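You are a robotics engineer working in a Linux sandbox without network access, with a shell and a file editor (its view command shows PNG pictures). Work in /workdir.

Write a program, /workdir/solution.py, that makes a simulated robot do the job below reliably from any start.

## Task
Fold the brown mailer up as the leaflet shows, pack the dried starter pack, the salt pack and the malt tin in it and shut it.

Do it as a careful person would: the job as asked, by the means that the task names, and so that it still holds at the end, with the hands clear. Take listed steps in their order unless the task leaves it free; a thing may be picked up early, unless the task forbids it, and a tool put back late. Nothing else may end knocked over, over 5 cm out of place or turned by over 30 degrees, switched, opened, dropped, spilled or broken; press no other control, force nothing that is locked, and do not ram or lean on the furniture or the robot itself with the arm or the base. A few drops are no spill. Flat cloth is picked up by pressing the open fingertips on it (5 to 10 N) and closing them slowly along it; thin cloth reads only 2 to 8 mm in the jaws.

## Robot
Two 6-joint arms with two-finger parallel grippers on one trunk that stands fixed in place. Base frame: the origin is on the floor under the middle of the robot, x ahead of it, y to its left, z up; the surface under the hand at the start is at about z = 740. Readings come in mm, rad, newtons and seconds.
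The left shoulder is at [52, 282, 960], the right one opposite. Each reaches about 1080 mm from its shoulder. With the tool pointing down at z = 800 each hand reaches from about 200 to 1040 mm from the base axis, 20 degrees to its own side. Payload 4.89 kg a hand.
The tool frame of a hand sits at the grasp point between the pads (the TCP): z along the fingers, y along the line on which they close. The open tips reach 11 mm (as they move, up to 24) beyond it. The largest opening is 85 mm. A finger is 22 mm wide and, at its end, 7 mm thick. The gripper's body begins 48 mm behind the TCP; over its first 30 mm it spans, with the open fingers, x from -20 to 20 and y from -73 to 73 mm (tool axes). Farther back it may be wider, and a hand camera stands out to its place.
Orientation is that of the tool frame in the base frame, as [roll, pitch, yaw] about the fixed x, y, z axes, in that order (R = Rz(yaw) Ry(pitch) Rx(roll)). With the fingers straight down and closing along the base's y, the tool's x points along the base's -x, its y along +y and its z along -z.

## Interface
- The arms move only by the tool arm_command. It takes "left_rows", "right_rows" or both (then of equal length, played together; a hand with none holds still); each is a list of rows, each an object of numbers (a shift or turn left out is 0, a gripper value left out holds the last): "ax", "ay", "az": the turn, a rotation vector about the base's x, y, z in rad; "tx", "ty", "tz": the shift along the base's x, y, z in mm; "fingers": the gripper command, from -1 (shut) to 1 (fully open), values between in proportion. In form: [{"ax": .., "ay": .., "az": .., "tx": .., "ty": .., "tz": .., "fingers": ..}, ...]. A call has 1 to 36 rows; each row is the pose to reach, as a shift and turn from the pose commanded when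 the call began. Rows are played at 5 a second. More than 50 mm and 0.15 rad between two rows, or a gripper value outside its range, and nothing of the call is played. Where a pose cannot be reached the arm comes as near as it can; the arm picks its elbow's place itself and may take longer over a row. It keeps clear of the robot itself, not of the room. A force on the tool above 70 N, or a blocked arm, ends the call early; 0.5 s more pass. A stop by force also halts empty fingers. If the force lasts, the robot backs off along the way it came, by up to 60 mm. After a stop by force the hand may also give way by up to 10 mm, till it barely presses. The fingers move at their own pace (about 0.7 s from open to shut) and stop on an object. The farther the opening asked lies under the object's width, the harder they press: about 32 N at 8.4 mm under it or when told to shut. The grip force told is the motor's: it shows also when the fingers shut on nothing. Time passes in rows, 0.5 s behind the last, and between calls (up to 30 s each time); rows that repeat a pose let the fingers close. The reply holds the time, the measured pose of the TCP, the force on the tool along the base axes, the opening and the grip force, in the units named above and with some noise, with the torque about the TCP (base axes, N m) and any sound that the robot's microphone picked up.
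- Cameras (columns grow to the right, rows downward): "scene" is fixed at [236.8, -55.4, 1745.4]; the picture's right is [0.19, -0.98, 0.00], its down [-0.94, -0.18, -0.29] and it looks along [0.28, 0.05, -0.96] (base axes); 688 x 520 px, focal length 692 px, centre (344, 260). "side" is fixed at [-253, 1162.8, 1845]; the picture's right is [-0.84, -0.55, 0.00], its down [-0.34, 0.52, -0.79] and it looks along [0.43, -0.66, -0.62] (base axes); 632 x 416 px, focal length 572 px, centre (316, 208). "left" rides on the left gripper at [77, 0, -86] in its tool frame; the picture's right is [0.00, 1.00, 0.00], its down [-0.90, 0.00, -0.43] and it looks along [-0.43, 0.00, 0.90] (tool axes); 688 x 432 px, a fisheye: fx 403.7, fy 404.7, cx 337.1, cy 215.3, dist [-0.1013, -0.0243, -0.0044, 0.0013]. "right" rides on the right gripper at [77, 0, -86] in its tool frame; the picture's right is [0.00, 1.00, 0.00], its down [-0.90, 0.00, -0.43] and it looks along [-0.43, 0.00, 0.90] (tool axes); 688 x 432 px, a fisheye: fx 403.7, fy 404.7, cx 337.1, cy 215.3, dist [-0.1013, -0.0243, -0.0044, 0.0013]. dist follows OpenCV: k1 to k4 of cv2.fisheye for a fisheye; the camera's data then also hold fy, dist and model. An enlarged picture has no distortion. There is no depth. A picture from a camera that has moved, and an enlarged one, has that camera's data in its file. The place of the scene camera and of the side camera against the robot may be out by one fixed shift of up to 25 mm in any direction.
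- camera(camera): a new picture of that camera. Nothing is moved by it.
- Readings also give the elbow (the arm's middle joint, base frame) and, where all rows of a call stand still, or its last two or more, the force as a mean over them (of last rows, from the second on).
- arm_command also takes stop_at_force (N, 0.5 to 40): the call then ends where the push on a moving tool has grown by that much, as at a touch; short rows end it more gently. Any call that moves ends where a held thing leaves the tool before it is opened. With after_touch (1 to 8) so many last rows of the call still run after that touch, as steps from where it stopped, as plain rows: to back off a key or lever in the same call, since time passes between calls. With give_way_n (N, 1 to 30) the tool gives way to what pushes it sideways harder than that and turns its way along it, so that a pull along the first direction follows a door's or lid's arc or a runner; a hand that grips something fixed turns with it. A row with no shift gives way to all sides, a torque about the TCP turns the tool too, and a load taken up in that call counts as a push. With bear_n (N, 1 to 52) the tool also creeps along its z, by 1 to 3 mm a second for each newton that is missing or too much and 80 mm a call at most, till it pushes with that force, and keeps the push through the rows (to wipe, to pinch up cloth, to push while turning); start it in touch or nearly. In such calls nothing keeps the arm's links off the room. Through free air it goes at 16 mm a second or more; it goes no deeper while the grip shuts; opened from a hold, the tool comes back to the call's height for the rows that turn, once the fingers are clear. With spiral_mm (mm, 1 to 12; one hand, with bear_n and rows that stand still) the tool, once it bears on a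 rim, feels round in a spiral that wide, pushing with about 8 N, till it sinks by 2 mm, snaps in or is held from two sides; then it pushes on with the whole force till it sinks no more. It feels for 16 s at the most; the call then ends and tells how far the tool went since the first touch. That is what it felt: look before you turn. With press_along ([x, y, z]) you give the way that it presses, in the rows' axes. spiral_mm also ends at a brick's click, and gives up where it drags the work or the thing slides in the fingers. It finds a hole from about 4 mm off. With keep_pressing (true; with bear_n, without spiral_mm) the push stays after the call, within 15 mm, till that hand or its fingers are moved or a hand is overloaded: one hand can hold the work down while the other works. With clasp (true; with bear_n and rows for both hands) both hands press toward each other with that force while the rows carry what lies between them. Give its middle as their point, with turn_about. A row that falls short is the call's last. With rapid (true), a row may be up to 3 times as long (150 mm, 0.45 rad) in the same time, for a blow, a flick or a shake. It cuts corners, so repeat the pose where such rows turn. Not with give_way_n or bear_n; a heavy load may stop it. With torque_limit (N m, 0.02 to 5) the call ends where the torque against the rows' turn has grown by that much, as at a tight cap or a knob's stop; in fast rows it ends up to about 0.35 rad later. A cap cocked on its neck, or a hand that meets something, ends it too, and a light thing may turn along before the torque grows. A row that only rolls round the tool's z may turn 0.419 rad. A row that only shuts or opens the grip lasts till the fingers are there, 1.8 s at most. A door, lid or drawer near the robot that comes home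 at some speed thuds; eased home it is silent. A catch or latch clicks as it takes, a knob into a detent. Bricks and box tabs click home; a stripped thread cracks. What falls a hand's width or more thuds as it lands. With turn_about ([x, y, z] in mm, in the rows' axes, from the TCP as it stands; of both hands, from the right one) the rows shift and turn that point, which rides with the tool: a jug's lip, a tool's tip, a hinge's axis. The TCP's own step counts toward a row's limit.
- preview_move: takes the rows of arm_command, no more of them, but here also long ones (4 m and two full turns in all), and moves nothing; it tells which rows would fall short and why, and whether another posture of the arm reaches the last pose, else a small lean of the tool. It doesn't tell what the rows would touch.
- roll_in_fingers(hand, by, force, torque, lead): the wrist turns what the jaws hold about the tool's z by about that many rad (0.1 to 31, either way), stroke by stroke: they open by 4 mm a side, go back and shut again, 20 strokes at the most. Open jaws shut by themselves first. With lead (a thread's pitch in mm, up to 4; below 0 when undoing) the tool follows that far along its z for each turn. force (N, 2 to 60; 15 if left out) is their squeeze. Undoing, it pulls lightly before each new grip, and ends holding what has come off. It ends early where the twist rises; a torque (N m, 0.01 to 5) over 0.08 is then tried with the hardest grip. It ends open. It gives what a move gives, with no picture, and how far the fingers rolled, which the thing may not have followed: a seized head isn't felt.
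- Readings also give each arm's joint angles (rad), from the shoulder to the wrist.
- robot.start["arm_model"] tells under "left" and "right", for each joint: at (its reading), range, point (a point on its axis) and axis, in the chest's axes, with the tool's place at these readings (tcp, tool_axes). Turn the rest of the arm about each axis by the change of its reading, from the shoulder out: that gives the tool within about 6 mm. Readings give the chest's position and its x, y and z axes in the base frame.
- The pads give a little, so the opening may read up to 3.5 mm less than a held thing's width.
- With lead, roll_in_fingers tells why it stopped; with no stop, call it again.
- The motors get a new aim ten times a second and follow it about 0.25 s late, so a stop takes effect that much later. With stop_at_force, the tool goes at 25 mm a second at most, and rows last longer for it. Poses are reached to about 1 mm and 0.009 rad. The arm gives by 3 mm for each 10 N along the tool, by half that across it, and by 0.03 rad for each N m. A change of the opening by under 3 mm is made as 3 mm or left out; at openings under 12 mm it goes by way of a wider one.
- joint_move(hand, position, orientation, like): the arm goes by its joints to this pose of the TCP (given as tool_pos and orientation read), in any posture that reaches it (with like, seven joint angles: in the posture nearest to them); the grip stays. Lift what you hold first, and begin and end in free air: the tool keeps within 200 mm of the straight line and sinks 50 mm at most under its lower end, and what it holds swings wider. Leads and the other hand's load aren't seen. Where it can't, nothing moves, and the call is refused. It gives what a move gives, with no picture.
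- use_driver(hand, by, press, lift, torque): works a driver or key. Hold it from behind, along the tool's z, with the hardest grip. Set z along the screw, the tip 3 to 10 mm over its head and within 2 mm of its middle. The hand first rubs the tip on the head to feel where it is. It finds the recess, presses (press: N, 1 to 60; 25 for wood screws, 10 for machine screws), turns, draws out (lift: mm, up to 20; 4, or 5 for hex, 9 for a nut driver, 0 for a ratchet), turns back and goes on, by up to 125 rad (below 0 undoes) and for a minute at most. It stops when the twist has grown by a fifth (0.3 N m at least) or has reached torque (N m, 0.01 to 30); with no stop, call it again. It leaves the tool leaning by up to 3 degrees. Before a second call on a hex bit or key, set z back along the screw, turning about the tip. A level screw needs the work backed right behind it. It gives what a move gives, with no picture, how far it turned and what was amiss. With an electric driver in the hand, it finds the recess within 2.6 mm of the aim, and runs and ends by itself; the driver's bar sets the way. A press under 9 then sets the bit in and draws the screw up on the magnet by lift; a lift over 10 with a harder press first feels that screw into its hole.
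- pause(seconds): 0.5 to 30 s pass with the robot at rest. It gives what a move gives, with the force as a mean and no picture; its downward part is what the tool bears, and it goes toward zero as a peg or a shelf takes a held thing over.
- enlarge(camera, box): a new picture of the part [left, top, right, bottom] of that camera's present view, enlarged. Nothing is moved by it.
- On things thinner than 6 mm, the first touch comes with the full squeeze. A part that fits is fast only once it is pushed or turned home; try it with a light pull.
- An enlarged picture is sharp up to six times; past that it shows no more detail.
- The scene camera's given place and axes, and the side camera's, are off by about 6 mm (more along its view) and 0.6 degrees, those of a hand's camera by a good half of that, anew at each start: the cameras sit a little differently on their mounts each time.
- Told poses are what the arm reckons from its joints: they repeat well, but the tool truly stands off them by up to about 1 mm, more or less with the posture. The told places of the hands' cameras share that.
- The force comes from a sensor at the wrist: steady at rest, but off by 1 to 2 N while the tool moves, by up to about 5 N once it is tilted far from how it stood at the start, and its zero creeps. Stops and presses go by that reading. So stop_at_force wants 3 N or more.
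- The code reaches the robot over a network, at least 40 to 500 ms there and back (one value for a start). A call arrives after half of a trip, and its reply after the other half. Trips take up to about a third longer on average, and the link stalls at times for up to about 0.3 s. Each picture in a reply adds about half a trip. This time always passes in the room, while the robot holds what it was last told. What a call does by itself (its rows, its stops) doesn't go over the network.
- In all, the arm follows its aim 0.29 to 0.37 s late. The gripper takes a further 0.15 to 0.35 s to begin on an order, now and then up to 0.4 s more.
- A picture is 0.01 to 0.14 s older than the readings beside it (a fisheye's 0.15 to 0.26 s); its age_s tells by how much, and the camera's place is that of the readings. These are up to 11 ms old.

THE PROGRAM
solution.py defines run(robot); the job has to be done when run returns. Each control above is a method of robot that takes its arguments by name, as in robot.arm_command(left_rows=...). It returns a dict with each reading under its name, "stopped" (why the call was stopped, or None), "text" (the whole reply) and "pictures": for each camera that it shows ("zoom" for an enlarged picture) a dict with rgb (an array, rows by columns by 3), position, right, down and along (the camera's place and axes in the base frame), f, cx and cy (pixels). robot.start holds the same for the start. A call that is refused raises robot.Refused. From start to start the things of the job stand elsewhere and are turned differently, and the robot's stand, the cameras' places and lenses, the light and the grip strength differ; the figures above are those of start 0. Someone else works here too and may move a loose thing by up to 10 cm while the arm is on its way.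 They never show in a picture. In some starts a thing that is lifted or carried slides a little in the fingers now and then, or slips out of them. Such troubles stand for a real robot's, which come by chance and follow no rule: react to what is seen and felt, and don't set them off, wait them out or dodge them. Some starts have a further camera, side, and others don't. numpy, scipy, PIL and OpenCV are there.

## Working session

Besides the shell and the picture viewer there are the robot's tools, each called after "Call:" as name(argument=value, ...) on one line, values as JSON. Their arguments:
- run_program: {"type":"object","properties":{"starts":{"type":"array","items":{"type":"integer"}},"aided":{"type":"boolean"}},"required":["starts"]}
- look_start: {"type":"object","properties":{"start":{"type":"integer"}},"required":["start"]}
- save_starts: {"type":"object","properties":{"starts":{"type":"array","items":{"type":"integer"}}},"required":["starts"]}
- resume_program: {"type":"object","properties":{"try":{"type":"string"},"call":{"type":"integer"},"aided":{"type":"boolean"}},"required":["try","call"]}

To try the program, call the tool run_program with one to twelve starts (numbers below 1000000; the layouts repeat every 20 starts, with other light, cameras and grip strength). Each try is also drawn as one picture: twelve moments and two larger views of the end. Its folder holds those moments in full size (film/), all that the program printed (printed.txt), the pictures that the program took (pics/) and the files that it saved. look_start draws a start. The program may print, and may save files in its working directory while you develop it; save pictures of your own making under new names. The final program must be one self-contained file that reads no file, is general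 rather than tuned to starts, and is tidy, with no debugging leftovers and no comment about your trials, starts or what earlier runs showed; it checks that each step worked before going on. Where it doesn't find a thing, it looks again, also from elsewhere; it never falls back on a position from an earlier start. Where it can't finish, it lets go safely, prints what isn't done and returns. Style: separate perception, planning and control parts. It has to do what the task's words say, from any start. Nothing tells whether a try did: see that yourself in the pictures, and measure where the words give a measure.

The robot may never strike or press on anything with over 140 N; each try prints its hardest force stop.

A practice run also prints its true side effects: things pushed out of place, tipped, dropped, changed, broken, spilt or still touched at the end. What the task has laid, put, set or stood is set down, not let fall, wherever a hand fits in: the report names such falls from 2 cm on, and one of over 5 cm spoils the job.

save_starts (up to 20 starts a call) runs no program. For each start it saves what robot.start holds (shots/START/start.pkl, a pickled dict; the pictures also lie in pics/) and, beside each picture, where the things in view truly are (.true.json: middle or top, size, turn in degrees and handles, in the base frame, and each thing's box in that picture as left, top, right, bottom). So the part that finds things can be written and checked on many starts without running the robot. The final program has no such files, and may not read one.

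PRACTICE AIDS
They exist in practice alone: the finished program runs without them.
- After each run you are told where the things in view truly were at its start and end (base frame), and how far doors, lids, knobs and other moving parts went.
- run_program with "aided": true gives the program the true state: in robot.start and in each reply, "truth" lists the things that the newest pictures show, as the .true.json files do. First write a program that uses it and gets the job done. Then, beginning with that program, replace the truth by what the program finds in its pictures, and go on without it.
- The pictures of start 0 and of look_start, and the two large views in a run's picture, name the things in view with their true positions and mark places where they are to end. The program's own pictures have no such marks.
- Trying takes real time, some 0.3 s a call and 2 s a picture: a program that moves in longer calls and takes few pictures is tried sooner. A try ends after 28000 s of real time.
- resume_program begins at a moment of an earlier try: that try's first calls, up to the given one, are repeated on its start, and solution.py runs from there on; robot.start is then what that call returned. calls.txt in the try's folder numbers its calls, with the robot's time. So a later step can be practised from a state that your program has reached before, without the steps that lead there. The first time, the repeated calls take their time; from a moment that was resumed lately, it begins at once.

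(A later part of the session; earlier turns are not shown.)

```bash
cd /workdir; cat src/a_geometry.py src/c_arms.py src/c_plan.py
```

```text
import re
from itertools import product

import cv2
import numpy as np
from scipy import ndimage, sparse
from scipy.sparse.csgraph import dijkstra
from scipy.spatial.transform import Rotation

# ======================================================================================
# Geometry: small helpers, the gripper and the mailer (mm and degrees throughout)
# ======================================================================================

U, V, UP = np.eye(3)
SIDE = {"left": -1, "right": 1}
OTHER = {"left": "right", "right": "left"}


class Trouble(Exception):
    """A step could not be done."""


def vec(*values):
    return np.array(values, float)


def unit(v):
    return np.asarray(v, float) / np.linalg.norm(v)


def sin(degrees):
    return np.sin(np.radians(degrees))


def cos(degrees):
    return np.cos(np.radians(degrees))


def wrap(degrees, period=360.0):
    return (degrees + period / 2) % period - period / 2


def turn(axis, degrees):
    return Rotation.from_rotvec(unit(axis) * np.radians(degrees)).as_matrix()


def blend(first, last, part):
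    """The orientation that lies so far on the way from one to the other."""
    return Rotation.from_rotvec(Rotation.from_matrix(last @ first.T).as_rotvec() * part).as_matrix() @ first


def sweep(first, last, step):
    return np.linspace(first, last, int(np.ceil(abs(last - first) / step)) + 1)


class Frame:
    """A place and an orientation."""

    def __init__(self, origin, axes):
        self.origin, self.axes = np.asarray(origin, float), np.asarray(axes, float)

    @classmethod
    def level(cls, x, y, z, yaw):
        return cls((x, y, z), turn(UP, yaw))

    @property
    def yaw(self):
        return np.degrees(np.arctan2(self.axes[1, 0], self.axes[0, 0]))

    def __mul__(self, other):
        return Frame(self.world(other.origin), self.axes @ other.axes)

    def inverse(self):
        return Frame(-self.origin @ self.axes, self.axes.T)

    def world(self, points):
        return np.asarray(points) @ self.axes.T + self.origin

    def local(self, points):
        return (np.asarray(points) - self.origin) @ self.axes

    def moved(self, shift):
        return Frame(self.origin + shift, self.axes)

    def drawn_back(self, distance):
        return self.moved(-distance * self.axes[:, 2])


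PAD_HALF_WIDTH, PAD_THICKNESS = 11.0, 6.7


def tip_length(opening):
    """How far the fingertips reach beyond the TCP at this opening."""
    return np.sqrt(57.5 ** 2 - (opening / 2 - 5.5) ** 2) - 33.0


def stance(camera, lean_u=0.0, lean_v=0.0):
    """Tool axes with the fingers down, the wrist leaning so, and the camera toward `camera`."""
    z = -unit((np.tan(np.radians(lean_u)), np.tan(np.radians(lean_v)), 1.0))
    x = unit(camera - z * (camera @ z))
    return np.column_stack([x, np.cross(z, x), z])


def tip_at(point, axes, opening=0.0):
    """The tool pose with the middle between the fingertips at `point`."""
    return Frame(point - axes[:, 2] * tip_length(opening), axes)


def tip_against(point, push, axes, opening=0.0):
    """The tool pose whose fingertips, moving along `push`, just reach `point`."""
    reach = PAD_HALF_WIDTH * abs(axes[:, 0] @ push) + (opening / 2 + PAD_THICKNESS) * abs(axes[:, 1] @ push)
    return tip_at(point - reach * push, axes, opening)


# The mailer's frame lies on the table under the middle of its base: u runs along the base to the
# right, v across it toward the lid. Outlines are those of the flat blank.
CARD = 3.0
HALF_DEPTH, HALF_LENGTH, EAR_HINGE, WING_HINGE, WALL, LID = 51.6, 93.4, 90.0, 82.0, 61.0, 99.6


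def both_halves(half):
    return half + [(-u, v) for u, v in half[::-1]]


def describe_mailer():
    """For each panel: the one it hangs on, a point of its crease, the way out from there, its outline."""
    panels = {
        "base": (None, (0, 0), V, both_halves([(93.4, -51.6), (93.4, 51.6)])),
        "front": ("base", (0, -51.6), -V, both_halves([(5, -103), (12, -112.6), (90, -112.6), (90, -51.6)])),
        "back": ("base", (0, 51.6), V, both_halves([(90, 51.6), (90, 112.6)])),
        "lid": ("back", (0, 112.6), V, both_halves([(82, 112.6), (82, 212.2)])),
        "flap": ("lid", (0, 212.2), V, both_halves([(77.5, 212.2), (77.5, 244.5), (74.6, 255.5), (66.5, 263.6), (55.5, 266.5)])),
    }
    ear = [(90, 54.5), (137.5, 54.5), (137.5, 94), (112, 110), (90, 110)]
    wing = [(82, 114.5), (92, 115.5), (108, 123), (124, 139), (134, 157), (134, 187), (82, 206)]
    for hand, s in SIDE.items():
        for name, parent, hinge, outline in (
                ("back ear", "back", 90, ear),
                ("front ear", "front", 90, [(u, -v) for u, v in ear]),
                ("wing", "lid", 82, wing),
                ("outer", "base", 93.4, [(93.4, -53), (154.4, -53), (154.4, 53), (93.4, 53)]),
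                ("top", hand + " outer", 154.4, [(154.4, -49), (161.3, -49), (161.3, 49), (154.4, 49)]),
                ("inner", hand + " top", 161.3, [(161.3, -49), (220.3, -46), (220.3, 46), (161.3, 49)])):
            panels[f"{hand} {name}"] = (parent, (s * hinge, 0), s * U, [(s * u, v) for u, v in outline])
    return panels


def dotted(outline, spacing=6.0):
    """Points all round an outline, its corners among them."""
    corners = np.array(outline, float)
    return np.vstack([np.linspace(a, b, int(np.linalg.norm(b - a) / spacing) + 1, endpoint=False)
                      for a, b in zip(corners, np.roll(corners, -1, axis=0))])


PANELS = describe_mailer()
CREASES = list(PANELS)[1:]
FLAT_FACES = {name: [np.insert(dotted(panel[3]), 2, z, axis=1) for z in (0, CARD)] for name, panel in PANELS.items()}


def mailer_faces(angles):
    """The outlines of both faces of every panel, with the creases bent by these angles."""
    frames = {"base": Frame(np.zeros(3), np.eye(3))}
    for name, angle in zip(CREASES, angles):
        parent, hinge, out, _ = PANELS[name]
        hinge, spin = vec(*hinge, CARD / 2), turn(vec(out[1], -out[0], 0), angle)
        frames[name] = frames[parent] * Frame(hinge - spin @ hinge, spin)
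    return [frames[name].world(face) for name in PANELS for face in FLAT_FACES[name]]


# The things to pack: width and length (a round one has none), and their common height.
THINGS = {"malt tin": (46.0, None), "dried starter pack": (45.0, 70.0), "salt pack": (40.0, 65.0)}
THING_HEIGHT = 17.0


def thing_outline(name, z):
    """A thing's outline at this height, its width along x."""
    width, length = THINGS[name]
    if length:
        outline = dotted(both_halves([(width / 2, -length / 2), (width / 2, length / 2)]))
    else:
        outline = width / 2 * np.c_[cos(np.arange(0, 360, 15)), sin(np.arange(0, 360, 15))]
    return np.insert(outline, 2, z, axis=1)

# ======================================================================================
# Planning: what the arms can reach, where the mailer is to lie and how it gets there
# ======================================================================================

HAND_CAPSULES = [((0, 0, 18), (0, 0, -10), 13), ((0, -14, -25), (0, 14, -25), 19), ((0, -46, -65), (0, 46, -65), 22),
                 ((0, 0, -105), (0, 0, -150), 41), ((-38, 0, -95), (-38, 0, -112), 22), ((40, 0, -122), (81, 0, -101), 12),
                 ((81, 0, -101), (82, 0, -103), 23)]
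MAST = (vec((-100, 0, 800)), vec((-50, 0, 1750)), vec(70))
OWN_GAP, ARM_GAP = 22.0, 45.0
KNUCKLES = np.array(list(product((-20, 20), (-73, 73), [-48])), float)


def meets_deck(pose):
    """Whether the gripper comes too near the deck on which the arms stand."""
    x, _, z = pose.world(KNUCKLES).T
    return np.any((x < ROBOT_FRONT) & (z < TABLE + 135))


def gaps(first, second):
    """The clearance between each capsule (end, end, radius) of one set and each of another."""
    (a, b, r), (c, d, s) = first, second
    points = a[:, None] + (b - a)[:, None] * np.linspace(0, 1, 12)[:, None]
    offsets, along = points[:, :, None] - c, d - c
    part = np.clip(np.sum(offsets * along, -1) / np.sum(along * along, -1), 0, 1)
    return np.linalg.norm(offsets - part[..., None] * along, axis=-1).min(1) - r[:, None] - s


class Arm:
    """The kinematics of one arm, from the robot's own description of it."""

    JOINTS = [0, 1, 3, 4, 5, 6]

    def __init__(self, start, hand):
        model = {key: np.array(value, float) for key, value in start["arm_model"][hand].items()}
        chest = Frame(start["chest position"], np.transpose(start["chest axes"]))
        self.rest, self.limits = model["at"][self.JOINTS], model["range"][self.JOINTS]
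        self.points = chest.world(model["point"][self.JOINTS])
        self.axes = np.array([unit(chest.axes @ axis) for axis in model["axis"][self.JOINTS]])
        self.tool = chest * Frame(model["tcp"], Rotation.from_matrix(model["tool_axes"].T).as_matrix())

    def forward(self, joints):
        """The tool's pose, and a point and the direction of each joint's axis."""
        spins = Rotation.from_rotvec(self.axes * (joints - self.rest)[:, None]).as_matrix()
        link, points, axes = Frame(np.zeros(3), np.eye(3)), [], []
        for point, axis, spin in zip(self.points, self.axes, spins):
            points.append(link.world(point))
            axes.append(link.axes @ axis)
            link = link * Frame(point - spin @ point, spin)
        return link * self.tool, np.array(points), np.array(axes)

    def _refine(self, pose, joints):
        for _ in range(25):
            tool, points, axes = self.forward(joints)
            miss = np.r_[pose.origin - tool.origin, 300 * Rotation.from_matrix(pose.axes @ tool.axes.T).as_rotvec()]
            if np.linalg.norm(miss) < 0.5:
                return joints
            rates = np.c_[np.cross(axes, tool.origin - points), 300 * axes].T
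            change = np.linalg.solve(rates.T @ rates + 60 * np.eye(6), rates.T @ miss)
            joints = joints + change * min(1, 0.4 / np.abs(change).max())
        return None

    def solve(self, pose, near=None):
        """Joint angles for the pose, going on from `near` or else in the resting posture; None if out of reach."""
        if near is None:
            upright = Rotation.align_vectors([self.tool.axes[:, 2]], [pose.axes[:, 2]])[0].as_matrix()
            joints = self._refine(Frame(pose.origin, upright.T @ self.tool.axes), self.rest)
            joints = None if joints is None else self._refine(pose, joints)
            if joints is not None:
                joints[5] = wrap(joints[5], 2 * np.pi)
        else:
            joints = self._refine(pose, near)
        if joints is None or np.any(np.abs(joints - self.limits.mean(1)) > np.ptp(self.limits, axis=1) / 2 - 0.05):
            return None
        return joints

    def follow(self, poses, joints=None, other_arm=None):
        """Joint angles along a path, for as far as the arm can keep to it."""
        result = []
        for pose in poses:
            joints = self.solve(pose, joints)
            if joints is None or meets_deck(pose):
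                break
            capsules = self.capsules(joints)
            if self.own_gap(capsules) < OWN_GAP or other_arm and gaps(capsules, other_arm).min() < ARM_GAP:
                break
            result.append(joints)
        return result

    def transit(self, joints, first, last):
        """Poses on the way to `last`: round the arm's own foot, and rolling whichever way round the wrist allows."""
        parts = np.arange(13) / 12
        points = first.origin + (last.origin - first.origin) * parts[:, None]
        outward = (points - self.points[0]) * (1, 1, 0)
        spans = np.linalg.norm(outward, axis=1)
        for roll, bulge in product((0, 360, -360), (0, 90)):
            wanted = np.interp(parts, (0, 1), spans[[0, -1]]) + bulge * sin(180 * parts)
            detour = np.maximum(np.minimum(wanted, 430) - spans, 0)
            path = [Frame(point, blend(first.axes, last.axes, part) @ turn(UP, roll * part))
                    for point, part in zip(points + outward * (detour / spans)[:, None], parts)][1:]
            if len(self.follow(path, joints)) == len(path):
                return path if roll or detour.max() > 10 else [last]
        return [last]

    def capsules(self, joints):
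        tool, (base, shoulder, elbow, wrist, roll, flange), axes = self.forward(joints)
        side, along = unit(shoulder - base), tool.axes[:, 2]
        upper = elbow + side * ((shoulder - elbow) @ side)
        parts = [(base - UP * 120, base + UP * 20, 62), (base, shoulder + side * 15, 60), (shoulder, upper, 55),
                 (upper + side * 15, elbow, 58), (elbow, wrist, 42), (wrist - side * 10, roll, 42),
                 (roll + (roll - flange) * 0.15, flange, 42), (flange - along * 115, flange - along * 5, 40)]
        parts += [(tool.world(a), tool.world(b), r) for a, b, r in HAND_CAPSULES]
        return tuple(np.array(each, float) for each in zip(*parts))

    def own_gap(self, capsules):
        """How near the wrist and hand come to the arm's own foot and upper arm, and the elbow to the camera's mast."""
        return min(gaps([each[:3] for each in capsules], [each[6:] for each in capsules]).min(), gaps(capsules, MAST).min())


ASIDE = {"left": Frame((200, 770, TABLE + 300), stance(V - 0.5 * U, -12, 24)),
         "right": Frame((430, -660, TABLE + 300), stance(-V - 0.3 * U))}


def park_pose(hand, box):
    s = SIDE[hand]
    return Frame.level(*box.origin, -90) * tip_at(vec(s * 250, -10, 180), stance(s * U - 0.3 * V, s * 36))


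def wall_pinch(u, camera, lean, angle):
    """The tool pose that pinches the front wall when that stands at `angle`."""
    foot, spin = vec(0, -HALF_DEPTH, CARD / 2), turn(U, 90 - angle)
    return Frame(foot - spin @ foot, spin) * tip_at(vec(u, -HALF_DEPTH, 36), stance(camera, lean), CARD)


def slide_pinch(side):
    return wall_pinch(side * 28, side * U, 0, 86)


def patch(u_first, u_last, v_first, v_last):
    return np.array([(u_first, v_first, 0), (u_last, v_first, 0), (u_last, v_last, 0), (u_first, v_last, 0)], float)


BLANK_MIDDLE = vec(0, 77, 0)
PRISING, PRISING_SPOT, HOLDING_SPOT = stance(-V, 0, 3), vec(0, -131, 0), vec(0, 20, CARD)

# For each stage: the area in which both arms reach all round the mailer, and the room that the hands need there.
STATIONS = {
    "walls": ([(316, 130), (316, 250), (420, 320), (480, 320), (480, 110), (340, 110)], [patch(-220, 30, 200, 300)]),
    "sides": ([(425, 250), (450, 330), (500, 330), (500, 250)],
              [patch(-245, 245, -100, 130), patch(-290, 290, -36, -16), patch(-380, 380, -40, -10), patch(-150, 150, 0, 160)]),
    "lid": ([(415, 180), (415, 240), (450, 260), (500, 250), (500, 180)], [patch(-160, 160, -130, 150)]),
}


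class Planner:
    """Chooses poses and routes from the arms' reach and the map of the table."""

    def __init__(self, arms):
        self.arms, self.table = arms, None

    def viewpoints(self, hand, box):
        """Poses from which this hand's camera sees the whole blank, from two sides."""
        middle, arm = box.world(BLANK_MIDDLE), self.arms[hand]
        home = unit((arm.points[0] - middle) * (1, 1, 0))
        poses = [Frame(middle + 30 * home + 67 * way + UP * 310, stance(way)) for way in (turn(UP, a) @ home for a in (-75, 75))]
        return [pose for pose in poses if arm.follow([pose])]

    def _room_behind(self, capsules):
        """How far an arm keeps from the leaflet, which leans away from it."""
        ends, radii = np.vstack(capsules[:2]), np.tile(capsules[2], 2)
        return np.min(self.table.back + np.minimum(0.4 * (ends[:, 2] - TABLE), 150) - ends[:, 0] - radii)

    def overhang(self, point):
        """How much too near the table's edge this point is for a fingertip to stand there."""
        column = np.clip(int(self.table.cells(point)[0]), 0, self.table.edge.shape[1] - 1)
        return self.table.edge[0, column] + 18 - point[0]

    def prise(self, box):
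        """Which hand lifts the front wall, where along its edge, and how the other hand leans as it holds the base."""
        options = []
        for lifter, u in product(SIDE, (28, -28, 60, -60)):
            arm, holder = self.arms[lifter], self.arms[OTHER[lifter]]
            path = [box * tip_at(PRISING_SPOT + (u, v, z), PRISING) for v, z in ((0, 110), (0, 0), (91, 45))]
            lifting = [arm.capsules(joints) for joints in arm.follow(path)]
            if len(lifting) < len(path) or self.overhang(path[1].origin) > 0:
                continue
            for azimuth, side in product(range(10, 180, 20), (1, -1)):
                lean = vec(cos(azimuth), sin(azimuth), 0)
                axes = turn(np.cross(UP, lean), 30) @ stance(side * lean)
                reached = holder.follow([box * tip_at(HOLDING_SPOT + UP * z, axes) for z in (90, 0)])
                if len(reached) == 2:
                    holding = holder.capsules(reached[-1])
                    apart = min(gaps(holding, each).min() for each in lifting)
                    behind = min(map(self._room_behind, [holding, *lifting]))
                    options.append((min(apart, 65) + 2 * min(behind, 15) - abs(u) / 10 + side, lifter, u, axes))
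        if not options:
            raise Trouble("the blank is out of reach")
        return max(options, key=lambda option: option[0])[1:]

    def _costs(self, outlines, yaw, pivot):
        """For each cell of the map, how bad it is to have the mailer's point `pivot` there."""
        table, spin = self.table, turn(UP, yaw)
        shapes = [((each - pivot) @ spin.T)[:, 1::-1] / table.CELL for each in outlines]
        half = int(np.abs(np.vstack(shapes)).max()) + 1
        room = cv2.erode(table.clearance, paint([each + half for each in shapes], (2 * half + 1,) * 2), borderType=cv2.BORDER_REPLICATE)
        support = table.SPOTS[..., 0] - (spin @ pivot)[0] - table.edge
        return (np.maximum(24 - room, 0) ** 2 + np.maximum(80 - support, 0) ** 2) / 50

    def _strain(self, points):
        """How awkward it is for the better placed arm to reach down to these points."""
        left, right = self.arms["left"], self.arms["right"]
        away = lambda point: np.linalg.norm((points - point)[..., :2], axis=-1)
        shoulder = left.forward(left.solve(ASIDE["left"]))[1][1]
        with_right = np.max([np.abs(away(right.points[0]) - 580) - 280, 225 - away(shoulder)], 0)
        by_deck = np.maximum(ROBOT_FRONT + 85 - points[..., 0], 0)
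        return np.maximum(np.minimum(with_right, 345 - away(left.points[0])), by_deck) ** 2 / 10

    def station(self, stage, box, outlines):
        """Where the mailer is to lie for a stage of the work."""
        (corners, room), spots = STATIONS[stage], self.table.SPOTS
        costs = np.linalg.norm(spots[..., :2] - np.mean(corners, 0), axis=-1) / 200
        costs += 2 * self._costs(outlines, -90, np.zeros(3)) + sum(self._costs([each], -90, np.zeros(3)) for each in room)
        costs[paint([self.table.cells(np.insert(corners, 2, 0, axis=1))], costs.shape) == 0] = np.inf
        return Frame.level(*spots.reshape(-1, 3)[np.argmin(costs)], -90)

    def route(self, box, goal, outlines):
        """Frames through which the mailer slides and turns to the goal, keeping off all else and on the table."""
        if np.linalg.norm(goal.origin - box.origin) < 12 and abs(wrap(goal.yaw - box.yaw)) < 3:
            return []
        outlines = outlines + [patch(-90, 90, -125, 0)]
        corners = np.vstack(outlines)
        pivot = vec(0, (corners[:, 1].min() + corners[:, 1].max()) / 2, 0)
        yaws, part = np.arange(0, 360, 10), np.s_[10:-20:2, 50:-30:2]
        spots = self.table.SPOTS[part]
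        costs = 1 + np.array([self._costs(outlines, yaw, pivot)[part] + self._strain(spots + turn(UP, yaw) @ (-V * HALF_DEPTH - pivot))
                              for yaw in yaws])
        nodes = np.arange(costs.size).reshape(costs.shape)
        links = []
        for k, i, j in product((0, 1), (-1, 0, 1), (-1, 0, 1)):
            here = nodes[:, 1:-1, 1:-1].ravel()
            there = np.roll(nodes, (k, i, j), (0, 1, 2))[:, 1:-1, 1:-1].ravel()
            if (k, i, j) > (0, 0, 0):
                links.append((np.linalg.norm((2 * k, i, j)) * (costs.flat[here] + costs.flat[there]), here, there))
        lengths, heres, theres = map(np.concatenate, zip(*links))

        def node(frame):
            nearest = np.argmin(np.linalg.norm(spots - frame.world(pivot), axis=-1))
            return nodes[int(round(frame.yaw / 10)) % len(yaws)].flat[nearest]

        graph = sparse.csr_matrix((lengths, (heres, theres)), (costs.size,) * 2)
        onward = dijkstra(graph, directed=False, indices=node(goal), return_predecessors=True)[1]
        frames, at = [], onward[node(box)]
        while at >= 0 and at != node(goal):
            k, i, j = np.unravel_index(at, costs.shape)
            frames.append(Frame.level(*(spots[i, j] - turn(UP, yaws[k]) @ pivot), yaws[k]))
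            at = onward[at]
        return frames + [goal]

    def slide(self, box, route):
        """The hand and side of the wall that take the blank farthest along a route, and that part of the route."""
        options = []
        for hand, side in product(("right", "left"), (1, -1)):
            pinch = slide_pinch(side)
            idle = self.arms[OTHER[hand]]
            path = [box * pinch.moved(UP * 100)] + [frame * pinch for frame in [box, *route]]
            reached = self.arms[hand].follow(path, other_arm=idle.capsules(idle.solve(ASIDE[OTHER[hand]])))
            options.append((hand, side, route[:max(0, len(reached) - 2)]))
        hand, side, part = max(options, key=lambda option: len(option[2]))
        if not part:
            raise Trouble("neither hand can slide the blank")
        return hand, side, part

    def grasp(self, name, thing, grip):
        """Of the ways to take a thing with the tool at `grip` in its frame, the handiest for the right arm."""
        arm, options = self.arms["right"], []
        for spin in range(0, 360, 180 if THINGS[name][1] else 30):
            pose = thing * Frame.level(0, 0, 0, spin) * grip
            reached = arm.follow([pose.moved(UP * 110), pose])
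            if len(reached) == 2:
                cramp = max(0, 50 - arm.own_gap(arm.capsules(reached[-1])))
                options.append((abs(wrap(thing.yaw + spin + 90)) + 8 * cramp, pose))
        if not options:
            raise Trouble(f"the {name} is out of reach")
        return min(options, key=lambda option: option[0])[1]
```

```bash
cd /workdir; cat src/d_control.py; sed -n 1,215p src/e_skills.py
```

```text
# ======================================================================================
# Control: moving the two hands
# ======================================================================================

class Hands:
    """Turns paths of tool poses into the robot's rows and keeps the latest readings."""

    def __init__(self, robot):
        self.robot, self.reply = robot, robot.start
        self.arms = {hand: Arm(robot.start, hand) for hand in SIDE}
        self.aim = {hand: self.pose(hand) for hand in SIDE}
        self.clicks = 0

    def pose(self, hand):
        axes = Rotation.from_euler("xyz", self.reply[hand + "_orientation"]).as_matrix()
        return Frame(self.reply[hand + "_tool_pos"], axes)

    def force(self, hand):
        return np.array(self.reply[hand + "_force"], float)

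    def opening(self, hand):
        return float(self.reply[hand + "_gripper_width"])

    def wait(self, seconds):
        self.reply = self.robot.pause(seconds=seconds)

    def _steps(self, hand, path, step):
        """Cuts a path of poses, or (pose, opening) pairs, into steps that one row can make."""
        here, steps = self.aim[hand], []
        for stop in path:
            there, opening = stop if isinstance(stop, tuple) else (stop, None)
            shift = there.origin - here.origin
            spin = Rotation.from_matrix(there.axes @ here.axes.T).as_rotvec()
            count = max(1, int(np.ceil(max(np.linalg.norm(shift) / step, np.linalg.norm(spin) / 0.145) - 1e-6)))
            for part in np.arange(1, count + 1) / count:
                axes = Rotation.from_rotvec(spin * part).as_matrix() @ here.axes
                steps.append((Frame(here.origin + shift * part, axes), opening))
            here = there
        return steps

    def _row(self, hand, pose, opening):
        start = self.aim[hand]
        spin = Rotation.from_matrix(pose.axes @ start.axes.T).as_rotvec()
        row = dict(zip(("tx", "ty", "tz", "ax", "ay", "az"), map(float, np.r_[pose.origin - start.origin, spin])))
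        if opening is not None:
            row["fingers"] = float(np.clip(opening / 42.5 - 1, -1, 1))
        return row

    def play(self, paths, step=48.0, **options):
        """Moves the hands along their paths together; returns why it stopped early, or None."""
        steps = {hand: self._steps(hand, path, step) for hand, path in paths.items()}
        first, count = 0, max(map(len, steps.values()))
        while first < count:
            part = {hand: [each[min(i, len(each) - 1)] for i in range(first, min(first + 36, count))]
                    for hand, each in steps.items()}
            rows = {hand + "_rows": [self._row(hand, *each) for each in part[hand]] for hand in part}
            self.reply = self.robot.arm_command(**rows, **options)
            self.clicks += "click" in self.reply["text"]
            stopped = self.reply["stopped"]
            if not stopped:
                self.aim.update({hand: part[hand][-1][0] for hand in part})
                first += 36
                continue
            self.aim = {hand: self.pose(hand) for hand in SIDE}
            if "left the tool" not in stopped:
                return stopped
            first += int(re.search(r"row (\d+)", stopped).group(1)) - 1
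            rest = {hand: each[min(first, len(each) - 1):] for hand, each in steps.items()}
            return self.play(rest, step, **options)
        return None

    def move(self, hand, path, step=48.0):
        stopped = self.play({hand: path}, step)
        if stopped:
            raise Trouble(f"the {hand} hand was stopped: {stopped}")

    def travel(self, hand, path, step=48.0, within=8.0):
        """A move that ends in free air, where the reading of the pose can be taken as the aim."""
        self.move(hand, path, step)
        miss = np.linalg.norm(self.pose(hand).origin - self.aim[hand].origin)
        self.aim[hand] = self.pose(hand)
        if miss > within:
            raise Trouble(f"the {hand} hand fell {miss:.0f} mm short")

    def swing(self, hand, pose, opening=None):
        """Travels straight to a pose, the wrist turning the way round that its joints allow."""
        path = self.arms[hand].transit(np.array(self.reply[hand + "_joint angles"])[Arm.JOINTS], self.aim[hand], pose)
        self.travel(hand, [(each, opening) for each in path])

    def press(self, hand, touch, force):
        """Goes down past the pose `touch`, where the hand meets something, until it bears `force`."""
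        along = touch.axes[:, 2]
        give = -0.18 * UP - 0.13 * along * along[2]  # mm for each N; the arm is softer along the tool
        free = self.force(hand)[2]
        pose = touch.moved(give * force)
        self.move(hand, [touch.moved(UP * 2), pose], step=12)
        for _ in range(3):
            missing = force - (self.force(hand)[2] - free)
            if abs(missing) < max(1.2, 0.2 * force):
                break
            pose = pose.moved(give * missing)
            self.move(hand, [pose])
        return pose

    def grip(self, hand, opening):
        self.move(hand, [(self.aim[hand], opening)] * 6)
        return self.opening(hand)


def panel_point(hinge, out, angle, radius):
    """A point on the outer face of a panel that has swung up by `angle`."""
    return (hinge + UP * CARD / 2 + radius * (out * cos(angle) + UP * sin(angle))
            + CARD / 2 * (out * sin(angle) - UP * cos(angle)))


def finger_at(point, toward, axes, opening, behind=0.0):
    """The tool pose with the tip of the finger on the side `toward` at `point`, `behind` its pad's face."""
    across = unit(axes[:, 1] * (axes[:, 1] @ toward))
    return tip_at(point - across * (opening / 2 + behind), axes, opening)


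class Folder:
    """The motions that fold and fill the mailer. Their poses are in the mailer's frame, `box`."""

    def __init__(self, hands):
        self.hands, self.box = hands, None
        self.doing = dict.fromkeys(SIDE, "waiting")
        self.way_out = {}
        self.last_moved = None
        self.taken_from = None

    # --- coming and going ---

    def _placed(self, hand, path):
        if self.doing[hand] not in ("pinching", "pressing"):
            self.doing[hand] = "moving"
        self.last_moved = hand
        return [(self.box * p[0], p[1]) if isinstance(p, tuple) else self.box * p for p in path]

    def move(self, hand, path, step=48.0):
        self.hands.move(hand, self._placed(hand, path), step)

    def travel(self, hand, path, step=48.0):
        self.hands.travel(hand, self._placed(hand, path), step)

    def here(self, hand):
        return self.box.inverse() * self.hands.aim[hand]

    def swing(self, hand, pose, opening=None):
        self.hands.swing(hand, self._placed(hand, [pose])[0], opening)

    def aside(self, hand):
        """Takes a hand out of the scene camera's view and of the other arm's way."""
        if self.doing[hand] != "aside":
            self.hands.swing(hand, ASIDE[hand])
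            self.doing[hand] = "aside"

    def park(self, hand, before=()):
        """Takes a hand to its side of the mailer, where its camera looks at that."""
        if before:
            self.travel(hand, before)
        if self.doing[hand] != "parked":
            self.hands.swing(hand, park_pose(hand, self.box))
            self.doing[hand] = "parked"

    def release(self, hand, opening=32):
        """Lets go of the mailer and draws the hand clear of it."""
        eased = self.box.inverse() * self.hands.pose(hand)
        if self.doing[hand] == "pinching":
            self.move(hand, [(eased, opening)] * 4)
        elif self.doing[hand] == "pressing" and self.hands.opening(hand) > 20:
            self.move(hand, [(eased, 85)] * 3)
        way = self.way_out.pop(hand, [-eased.axes[:, 2] * far for far in (8, 90)])
        self.doing[hand] = "moving"
        self.travel(hand, [eased.moved(shift) for shift in way])

    def let_go(self, hand):
        if self.doing[hand] not in ("waiting", "aside", "parked"):
            self.release(hand)
        self.park(hand)

    def clear(self):
        """Puts down what is held and takes both hands away, wherever they were stopped."""
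        if self.taken_from is not None:
            self.put_back()
        for hand in sorted(SIDE, key=lambda each: (self.doing[each] != "moving", each != self.last_moved)):
            if self.doing[hand] not in ("waiting", "aside", "parked") and self.hands.pose(hand).origin[2] < TABLE + 250:
                self.release(hand, 60)
                here = self.hands.aim[hand]
                self.hands.travel(hand, [here.moved(UP * max(0, TABLE + 240 - here.origin[2]))], within=120)
            self.aside(hand)

    # --- holding ---

    def hold_down(self, hand, point, axes, opening=0, force=28):
        touch = tip_against(point, -UP, axes, opening)
        self.swing(hand, touch.moved(UP * 70).drawn_back(30), opening)
        self.travel(hand, [touch.moved(UP * 10)], step=30)
        self.doing[hand] = "pressing"
        self.hands.press(hand, self.box * touch, force)

    def hold_side(self, hand):
        s = SIDE[hand]
        self.hold_down(hand, vec(s * 178, 0, CARD), stance(s * U, s * 22), 70, 24)

    def pinch(self, hand):
        self.doing[hand] = "pinching"
        if self.hands.grip(hand, 0) > 5:
            self.move(hand, [self.here(hand).moved(UP * 5)] * 4)
        if not 1.2 < self.hands.opening(hand) < 6:
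            raise Trouble(f"the {hand} hand did not get hold of the card")

    def take_front(self, hand, pinch, angle):
        """Pinches the front wall, which leans out at `angle`. The hand rises with its edge, or it would jam against the table."""
        out, rise = -V * 18 * cos(angle), UP * WALL * (1 - sin(angle))
        low = pinch.moved(out - rise)
        self.swing(hand, pinch.moved(out).drawn_back(100), 50 + 40 * cos(angle))
        self.travel(hand, [low], step=30)
        self.doing[hand] = "pinching"
        closing = [(low.moved(rise * part), 24 * (1 - part)) for part in np.arange(5) / 4]
        self.move(hand, closing[:1] * 3 + closing + [pinch])
        self.pinch(hand)

    def hold_front(self, hand, angle=86):
        if self.doing[hand] != "pinching":
            s = SIDE[hand]
            self.take_front(hand, wall_pinch(s * 45, s * U, s * 17, 88), angle)
            self.hands.press(hand, self.hands.aim[hand], 5)

    def hold_under_flap(self, hand):
        """Pinches the front wall from the front, as the folded flap and wing bar the way from above."""
        if self.doing[hand] == "pinching":
            return
        s = SIDE[hand]
        pinch, way = wall_pinch(s * 24, s * U, 0, 88), [UP * 36, vec(0, -55, 40), vec(s * 50, -80, 110)]
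        self.swing(hand, pinch.moved(way[-1]), 30)
        self.travel(hand, [pinch.moved(shift) for shift in way[1::-1]] + [pinch], step=30)
        self.way_out[hand] = way
        self.pinch(hand)
        self.hands.press(hand, self.hands.aim[hand], 5)

    def hold_back(self, hand, slack):
        """Pinches the top of the lid and stands the back wall, which leans at `slack`, upright by it.

        The lid is tipped back a little, or the rolling side wall would catch on its wing."""
        s = SIDE[hand]

        def pose(wall, lid):
            crease = vec(s * 45, HALF_DEPTH, CARD / 2) + WALL * vec(0, cos(wall), sin(wall))
            return Frame(crease, turn(U, wall + lid - 90)) * tip_at(vec(0, 0, 93), stance(s * U, s * 10), CARD)

        above = pose(slack, 1).drawn_back(100)
        self.swing(hand, above.moved(vec(s * 60, -110, 0)), 80)
        self.travel(hand, [above, pose(slack, 1)], step=35)
        self.pinch(hand)
        sunk = self.hands.press(hand, self.hands.aim[hand], 5).origin - (self.box * pose(slack, 1)).origin
        self.move(hand, [pose(a, np.interp(a, (slack - 1, 90.5), (1, -2))).moved(UP * sunk[2]) for a in sweep(slack, 90.5, 4)])

    def back_stop(self):
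        """Sets the left fingertips behind the box, so that it can't slide away from the other hand."""
        stop = tip_against(vec(0, HALF_DEPTH + CARD / 2, 26), -V, stance(-V, 0, 66))
        self.park("left")
        self.swing("left", stop.drawn_back(150).moved(UP * 30), 0)
        self.travel("left", [stop.drawn_back(50), stop.moved(V * 6)], step=30)
        self.doing["left"] = "pressing"
        self.way_out["left"] = [V * 8, V * 8 - stop.axes[:, 2] * 150 + UP * 30]
        self.move("left", [stop.moved(-V)])

    def carry(self, hand, route):
        """Slides the mailer, which this hand pinches, through the frames of a route."""
        if route:
            pinch = self.here(hand)
            self.hands.move(hand, [frame * pinch.moved(UP * 2) for frame in [self.box, *route]] + [route[-1] * pinch], step=25)
            self.box = route[-1]

    # --- front and back wall ---

    def drag(self, distance):
        """Draws the flat blank away from the robot under the right fingertips, which slip a little."""
        way = U @ self.box.axes
        self.hold_down("right", BLANK_MIDDLE + way * 40 + UP * CARD, self.box.axes.T @ stance(-V), 0, 32)
        self.move("right", [self.here("right").moved(way * distance * 1.15)], step=12)

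    def prise_front_wall(self, hand, u, squeeze):
        """Presses the fingertips against the flat wall's edge, carries it up by friction, then pushes it on."""
        hinge = vec(u, -HALF_DEPTH, 0)
        pose = lambda a, r: tip_against(panel_point(hinge, -V, a, r), V, PRISING)
        beside = pose(0, WALL + 7)
        self.swing(hand, beside.moved(UP * 110), 0)
        self.travel(hand, [beside.moved(UP * 10)], step=30)
        free = self.hands.force(hand) @ self.box.axes[:, 1]
        down = self.box.inverse() * self.hands.press(hand, self.box * beside, 2.0)
        advance = 9.0
        while True:
            self.move(hand, [down.moved(V * advance)] * 2, step=4)
            missing = squeeze + self.hands.force(hand) @ self.box.axes[:, 1] - free
            if missing < 2:
                break
            advance += min(missing / 3.0, 4.0)
            if advance > 28:
                raise Trouble("the front wall's edge was not felt")
        interference = squeeze / 3.5
        hinge = hinge + V * (advance - 7 - interference)
        path = [pose(a, WALL - interference) for a in np.r_[sweep(3, 24, 3), sweep(29, 44, 5)]]
        self.move(hand, path + [pose(42, WALL), pose(36, WALL + 6), pose(12, WALL + 8)])
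        low = lambda a: pose(a, WALL).moved(-UP * np.interp(a, (4, 24, 90), (0, 18, 13)))
        self.move(hand, [low(a) for a in sweep(8, 88, 8)] + [pose(a, 48) for a in sweep(96, 115, 8)])
        back = [pose(a, 48) for a in sweep(115, 90, 13)] + [low(a) for a in (76, 60, 44)]
        self.travel(hand, back + [low(44).moved(vec(0, -15, 90))])

    def slide(self, hand, side, route, angle):
        """Takes the blank by its half-raised front wall and slides it along a route."""
        self.take_front(hand, slide_pinch(side), angle)
        recoil = Frame(V * 11, np.eye(3))  # let go, the wall springs back and pushes the blank off the fingers
        self.carry(hand, route[:-1] + [route[-1] * recoil.inverse()])
        self.release(hand, 72)
        self.box = route[-1]

    def fold_front_wall(self, angle, top):
        """Bends the front wall far over, as it springs back a good part of the way."""
        pose = lambda a: wall_pinch(45, U, 17, a)
        self.hold_front("right", angle)
```

```bash
cd /workdir; sed -n 216,440p src/e_skills.py
```

```text
        sunk = UP * (self.here("right").origin[2] - pose(88).origin[2])
        self.move("right", [pose(a).moved(sunk) for a in sweep(88, top, 6)])
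        self.hands.wait(20)
        self.move("right", [pose(a).moved(sunk) for a in sweep(top, 88, 8)])

    def scoop(self, hand, point, axes, pivot, heel, pitch):
        """Slides the shut fingers under a flat panel while the other hand tips the mailer up by its front wall."""
        holder, under = OTHER[hand], tip_at(point, axes)
        outside = under.moved(-unit(axes[:, 2] * vec(1, 1, 0)) * 60)
        level, about = self.here(holder), vec(SIDE[holder] * pivot, -HALF_DEPTH, 0)
        spin = turn(V, SIDE[holder] * heel) @ turn(U, pitch)
        self.move(holder, [Frame(about + spin @ (level.origin - about), spin @ level.axes)], step=15)
        try:
            self.swing(hand, outside.moved(UP * 60), 0)
            self.travel(hand, [outside, under], step=40)
        finally:
            self.move(holder, [level], step=15)

    def fold_back_wall(self, top):
        """Swings back wall, lid and flap up together, and far over."""
        hinge = vec(-54, HALF_DEPTH, 0)
        axes = lambda a: turn(UP, -np.interp(a, (75, 140), (12, 55))) @ stance(U, -60)
        pose = lambda a: tip_against(panel_point(hinge, V, a, 184), -V * sin(a) + UP * cos(a), axes(a))
        self.hold_front("right")
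        self.scoop("left", vec(-54, 238, 13), axes(0), 200, 15, 16)
        self.release("right", 44)
        self.hold_down("right", vec(8, 2, CARD), stance(0.4 * U - V, 22, -16))
        self.move("left", [pose(a) for a in np.r_[sweep(12, 96, 7), sweep(84, 36, 12)]])
        self.release("right")
        self.hold_side("right")
        self.move("left", [pose(a) for a in sweep(44, top, 8)])
        self.hands.wait(20)
        back = [pose(a) for a in sweep(top, 60, 13)]
        self.park("left", back + [back[-1].moved(vec(-150, 0, 20))])
        self.let_go("right")

    # --- ears and wings ---

    def _fold_in(self, hand, hinge, end, radius, lean, lean_back, top, slack):
        """Swings an ear or wing round its upright crease; `end` is 1 at the back and -1 at the front."""
        s, foot, spin = SIDE[hand], vec(0, end * HALF_DEPTH, CARD / 2), turn(U, -end * slack)
        wall = Frame(foot - spin @ foot, spin)

        def pose(a):
            along, push = vec(s * cos(a), -end * sin(a), 0), vec(-s * sin(a), -end * cos(a), 0)
            axes = turn(UP, s * end * np.interp(a, (0, 50, 120), (8, 0, -lean_back))) @ stance(-V, s * lean)
            return wall * tip_against(hinge + radius * along - push * CARD / 2, push, axes)

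        self.travel(hand, [(pose(-28).drawn_back(90), 0), pose(-28)])
        self.move(hand, [pose(a) for a in sweep(-15, top, 14)])
        self.hands.wait(3)
        self.travel(hand, [pose(a) for a in sweep(top, 55, 22)] + [pose(55).drawn_back(80)])

    def fold_ear(self, hand, end):
        hinge = vec(SIDE[hand] * EAR_HINGE, end * HALF_DEPTH, 22)
        self._fold_in(hand, hinge, end, 37, 58, 24 if end > 0 else 12, 160, 8 if end > 0 else 2)

    def fold_wing(self, hand, top):
        self._fold_in(hand, vec(SIDE[hand] * WING_HINGE, HALF_DEPTH + 2, 104), 1, 39, 62, 18, top, 0)

    # --- side walls ---

    def raise_side(self, hand):
        s = SIDE[hand]
        hinge, out, axes = vec(s * HALF_LENGTH, -26, 0), s * U, stance(-s * U, s * 48)
        pose = lambda a: tip_against(panel_point(hinge, out, a, 104), -out * sin(a) + UP * cos(a), axes)
        self.scoop(hand, hinge + out * 104 + UP * 13, axes, 120, 12, 4)
        self.move(hand, [pose(a) for a in sweep(18, 98, 10)] + [pose(98)] * 3)
        self.park(hand, [pose(a) for a in sweep(98, 50, 16)] + [pose(50).moved(out * 80)])

    def roll(self, hand, raised, bent):
        """Stands the outer wall up and rolls the inner one over the ears, from the angles at which they rest."""
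        s, gap = SIDE[hand], 52.0

        def pose(outer, top):
            """The inner fingertip on the inner wall; it keeps its place there, as sliding would curl the finger."""
            way = lambda a: vec(s * cos(a), 0, sin(a))
            touch = (vec(s * HALF_LENGTH, -4, CARD / 2) + WALL * way(outer) + 7 * way(outer + min(top, 90))
                     + 37 * way(outer + top) + CARD / 2 * way(outer + top - 90))
            axes = stance(-V, s * np.interp(outer + top, (90, 180, 244), (32, 22, 0)), -10)
            return finger_at(touch, -s * U, axes, gap, np.interp(outer + top, (130, 190), (PAD_THICKNESS, 0)))

        start = pose(raised - 11, bent)
        self.travel(hand, [(start.moved(vec(s * 55, 0, 40)), gap), start.moved(vec(s * 40, 0, 0))])
        path = [pose(a, bent) for a in sweep(raised, 90, 8)] + [pose(90, a) for a in sweep(bent + 10, 154, 8)]
        free = self.hands.force(hand)
        self.move(hand, path, step=9)
        if np.linalg.norm(self.hands.force(hand) - free) > 14:
            raise Trouble(f"the {hand} inner wall jammed")
        self.doing[hand] = "pinching"

    def seat(self, hand):
        """Squeezes the doubled wall and works it down until its tab clicks into the slot."""
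        pinch = tip_at(vec(SIDE[hand] * 90, -4, 24), stance(-V, 0, -10), 10)
        clicks = self.hands.clicks
        for depth in (15, 18, 21):
            self.move(hand, [(pinch, 0)] * 12)
            for _ in range(2):
                if self.hands.opening(hand) > 11.5:
                    self.hands.grip(hand, 26)
                    self.hands.grip(hand, 0)
            self.move(hand, [pinch.moved(-UP * depth)] * 2, step=3)
            loose = [(pinch.moved(-UP * 4), 14)] * 6 + [(pinch.moved(-UP * 4), 10.7)] * 6
            self.move(hand, loose + [pinch.moved(-UP * 9)] * 3 + [(pinch.moved(-UP * 4), 26)] * 4)
            if self.hands.clicks > clicks:
                self.move(hand, [(pinch, 0)] * 6)
                return
        raise Trouble(f"the {hand} tab did not click into its slot")

    # --- packing, with the right hand ---

    def hover(self, pose):
        self.swing("right", self.box.inverse() * pose, 85)
        self.hands.wait(0.5)

    def holds(self, width):
        return abs(self.hands.opening("right") - width) < 3.6

    def pick(self, grasp, width):
        """Takes a thing across its width; `grasp` is the tool's pose in the base frame."""
        self.hands.swing("right", grasp.moved(UP * 40), width + 22)
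        self.hands.move("right", [grasp], step=20)
        self.hands.grip("right", width - 6)
        if not self.holds(width):
            self.hands.grip("right", width + 22)
            raise Trouble("the thing was not where the fingers closed")
        self.taken_from = grasp
        self.hands.travel("right", [grasp.moved(UP * 45)], step=30)

    def put_back(self):
        grasp, self.taken_from = self.taken_from, None
        here = self.hands.aim["right"]
        self.hands.travel("right", [here.moved(UP * max(0, TABLE + 110 - here.origin[2]))])
        self.hands.swing("right", grasp.moved(UP * 60))
        self.hands.play({"right": [grasp]}, stop_at_force=6)
        self.hands.grip("right", self.hands.opening("right") + 20)

    def put(self, down, width):
        """Carries the held thing over the right wall and sets it down with the tool at `down`."""
        beside = Frame(vec(215, -15, down.origin[2] + 42), down.axes)
        self.swing("right", beside)
        for path in ([beside.moved(vec(-45, 0, 40)), down.moved(vec(0, -5, 80))], [down.moved(UP * 26)], []):
            if not self.holds(width):
                self.taken_from = None
                raise Trouble("the thing slipped out of the fingers")
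            if path:
                self.travel("right", path, step=35)
        self.hands.play({"right": [self.box * down] * 2}, stop_at_force=6)
        self.hands.grip("right", width + 5)
        self.taken_from = None
        self.move("right", [down.moved(UP * 26)], step=15)

    def shove(self, first, last, axes):
        """Pushes a thing's face along the floor of the box with the shut fingers."""
        way = unit(last - first)
        pose = lambda p: tip_against(p + UP * 15, way, axes)
        self.move("right", [(self.here("right"), 0)] * 4 + [pose(first - way * 8).moved(UP * 22), pose(first - way * 8)], step=15)
        self.move("right", [pose(last)] * 2, step=6)
        self.move("right", [pose(last - way * 6), pose(last - way * 6).moved(UP * 24)], step=15)

    def leave_box(self):
        up = self.here("right").moved(vec(0, -8, 60))
        self.park("right", [up, up.moved(vec(150, -30, 20))])

    # --- the lid ---

    def fold_flap(self):
        """Creases the flap only so far that it still springs against the front wall and holds the lid."""
        crease, gap = vec(-62, HALF_DEPTH + 2, CARD / 2 + WALL + LID), 9.0
        pose = lambda a: tip_at(crease + turn(U, a) @ vec(0, 0, 33), turn(U, a) @ np.column_stack([UP, -V, U]), gap)
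        self.travel("left", [(Frame(vec(-230, 0, 190), stance(-V, -60)), 40), pose(0).drawn_back(110), pose(0)])
        self.hands.grip("left", gap)
        self.move("left", [pose(a) for a in np.r_[sweep(0, 112, 8), sweep(112, 48, 8)]])
        self.hands.grip("left", 34)
        self.park("left", [pose(48).drawn_back(110)])

    def tuck_in(self):
        """Brings the lid down with the flap bent so far that it passes behind the front wall."""
        hinge, gap = vec(10, HALF_DEPTH, CARD / 2 + WALL), 44.0

        def pose(lid, flap):
            """The front finger's tip on the flap while the rear finger's lies on the lid."""
            lid_axes, flap_axes = turn(U, lid), turn(U, lid + flap)
            crease = hinge + lid_axes @ vec(0, 0, LID)
            on_flap = crease + flap_axes @ vec(0, CARD / 2, 32)
            inward, down = lid_axes @ V, lid_axes @ -UP
            depth = CARD / 2 - (on_flap - crease) @ inward
            on_lid = on_flap + inward * depth + down * np.sqrt(gap ** 2 - depth ** 2)
            across = unit(on_lid - on_flap)
            return tip_at((on_lid + on_flap) / 2, np.column_stack([U, -across, np.cross(U, -across)]), gap)

        above = lambda v, z: finger_at(hinge + vec(0, v, z), -V, stance(U), gap)
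        self.swing("right", above(-177, 195), gap)
        self.travel("right", [above(-15, 175)])
        free = self.hands.force("right")[2]
        self.move("right", [above(-15, 140), above(-18, 125), above(-30, 113), above(-45, 95), pose(32, 108), pose(40, 114)], step=12)
        for bend in (117, 125, 133):
            self.move("right", [pose(46, bend), pose(51, bend)], step=8)
            self.move("right", [pose(a, bend - 0.3 * (a - 56)) for a in sweep(54, 66, 2)] + [pose(66, bend - 3)] * 2)
            if self.hands.force("right")[2] - free < 7:
                break
        else:
            raise Trouble("the flap did not go in")
        self.move("right", [on_lid(66.5, *each) for each in zip(np.linspace(-21, -6, 9), np.linspace(48, 80, 9))])

    def press_lid(self, first):
        """Presses the lid shut from the angle `first` with one finger, and holds it so for a while."""
        self.move("right", [on_lid(first)] * 2 + [on_lid(a) for a in sweep(first + 3, 94, 3)])
        self.hands.wait(10)
        self.park("right", [(on_lid(94)[0].moved(UP * z), 85) for z in (3, 8, 80)])


def on_lid(angle, lean=-6, opening=80):
    """The tool pose, with its opening, in which the rear fingertip lies on the lid."""
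    point = vec(10, HALF_DEPTH, CARD / 2 + WALL) + turn(U, angle) @ vec(0, CARD / 2, 58)
    return finger_at(point, V, stance(U, 0, lean), opening), opening
```

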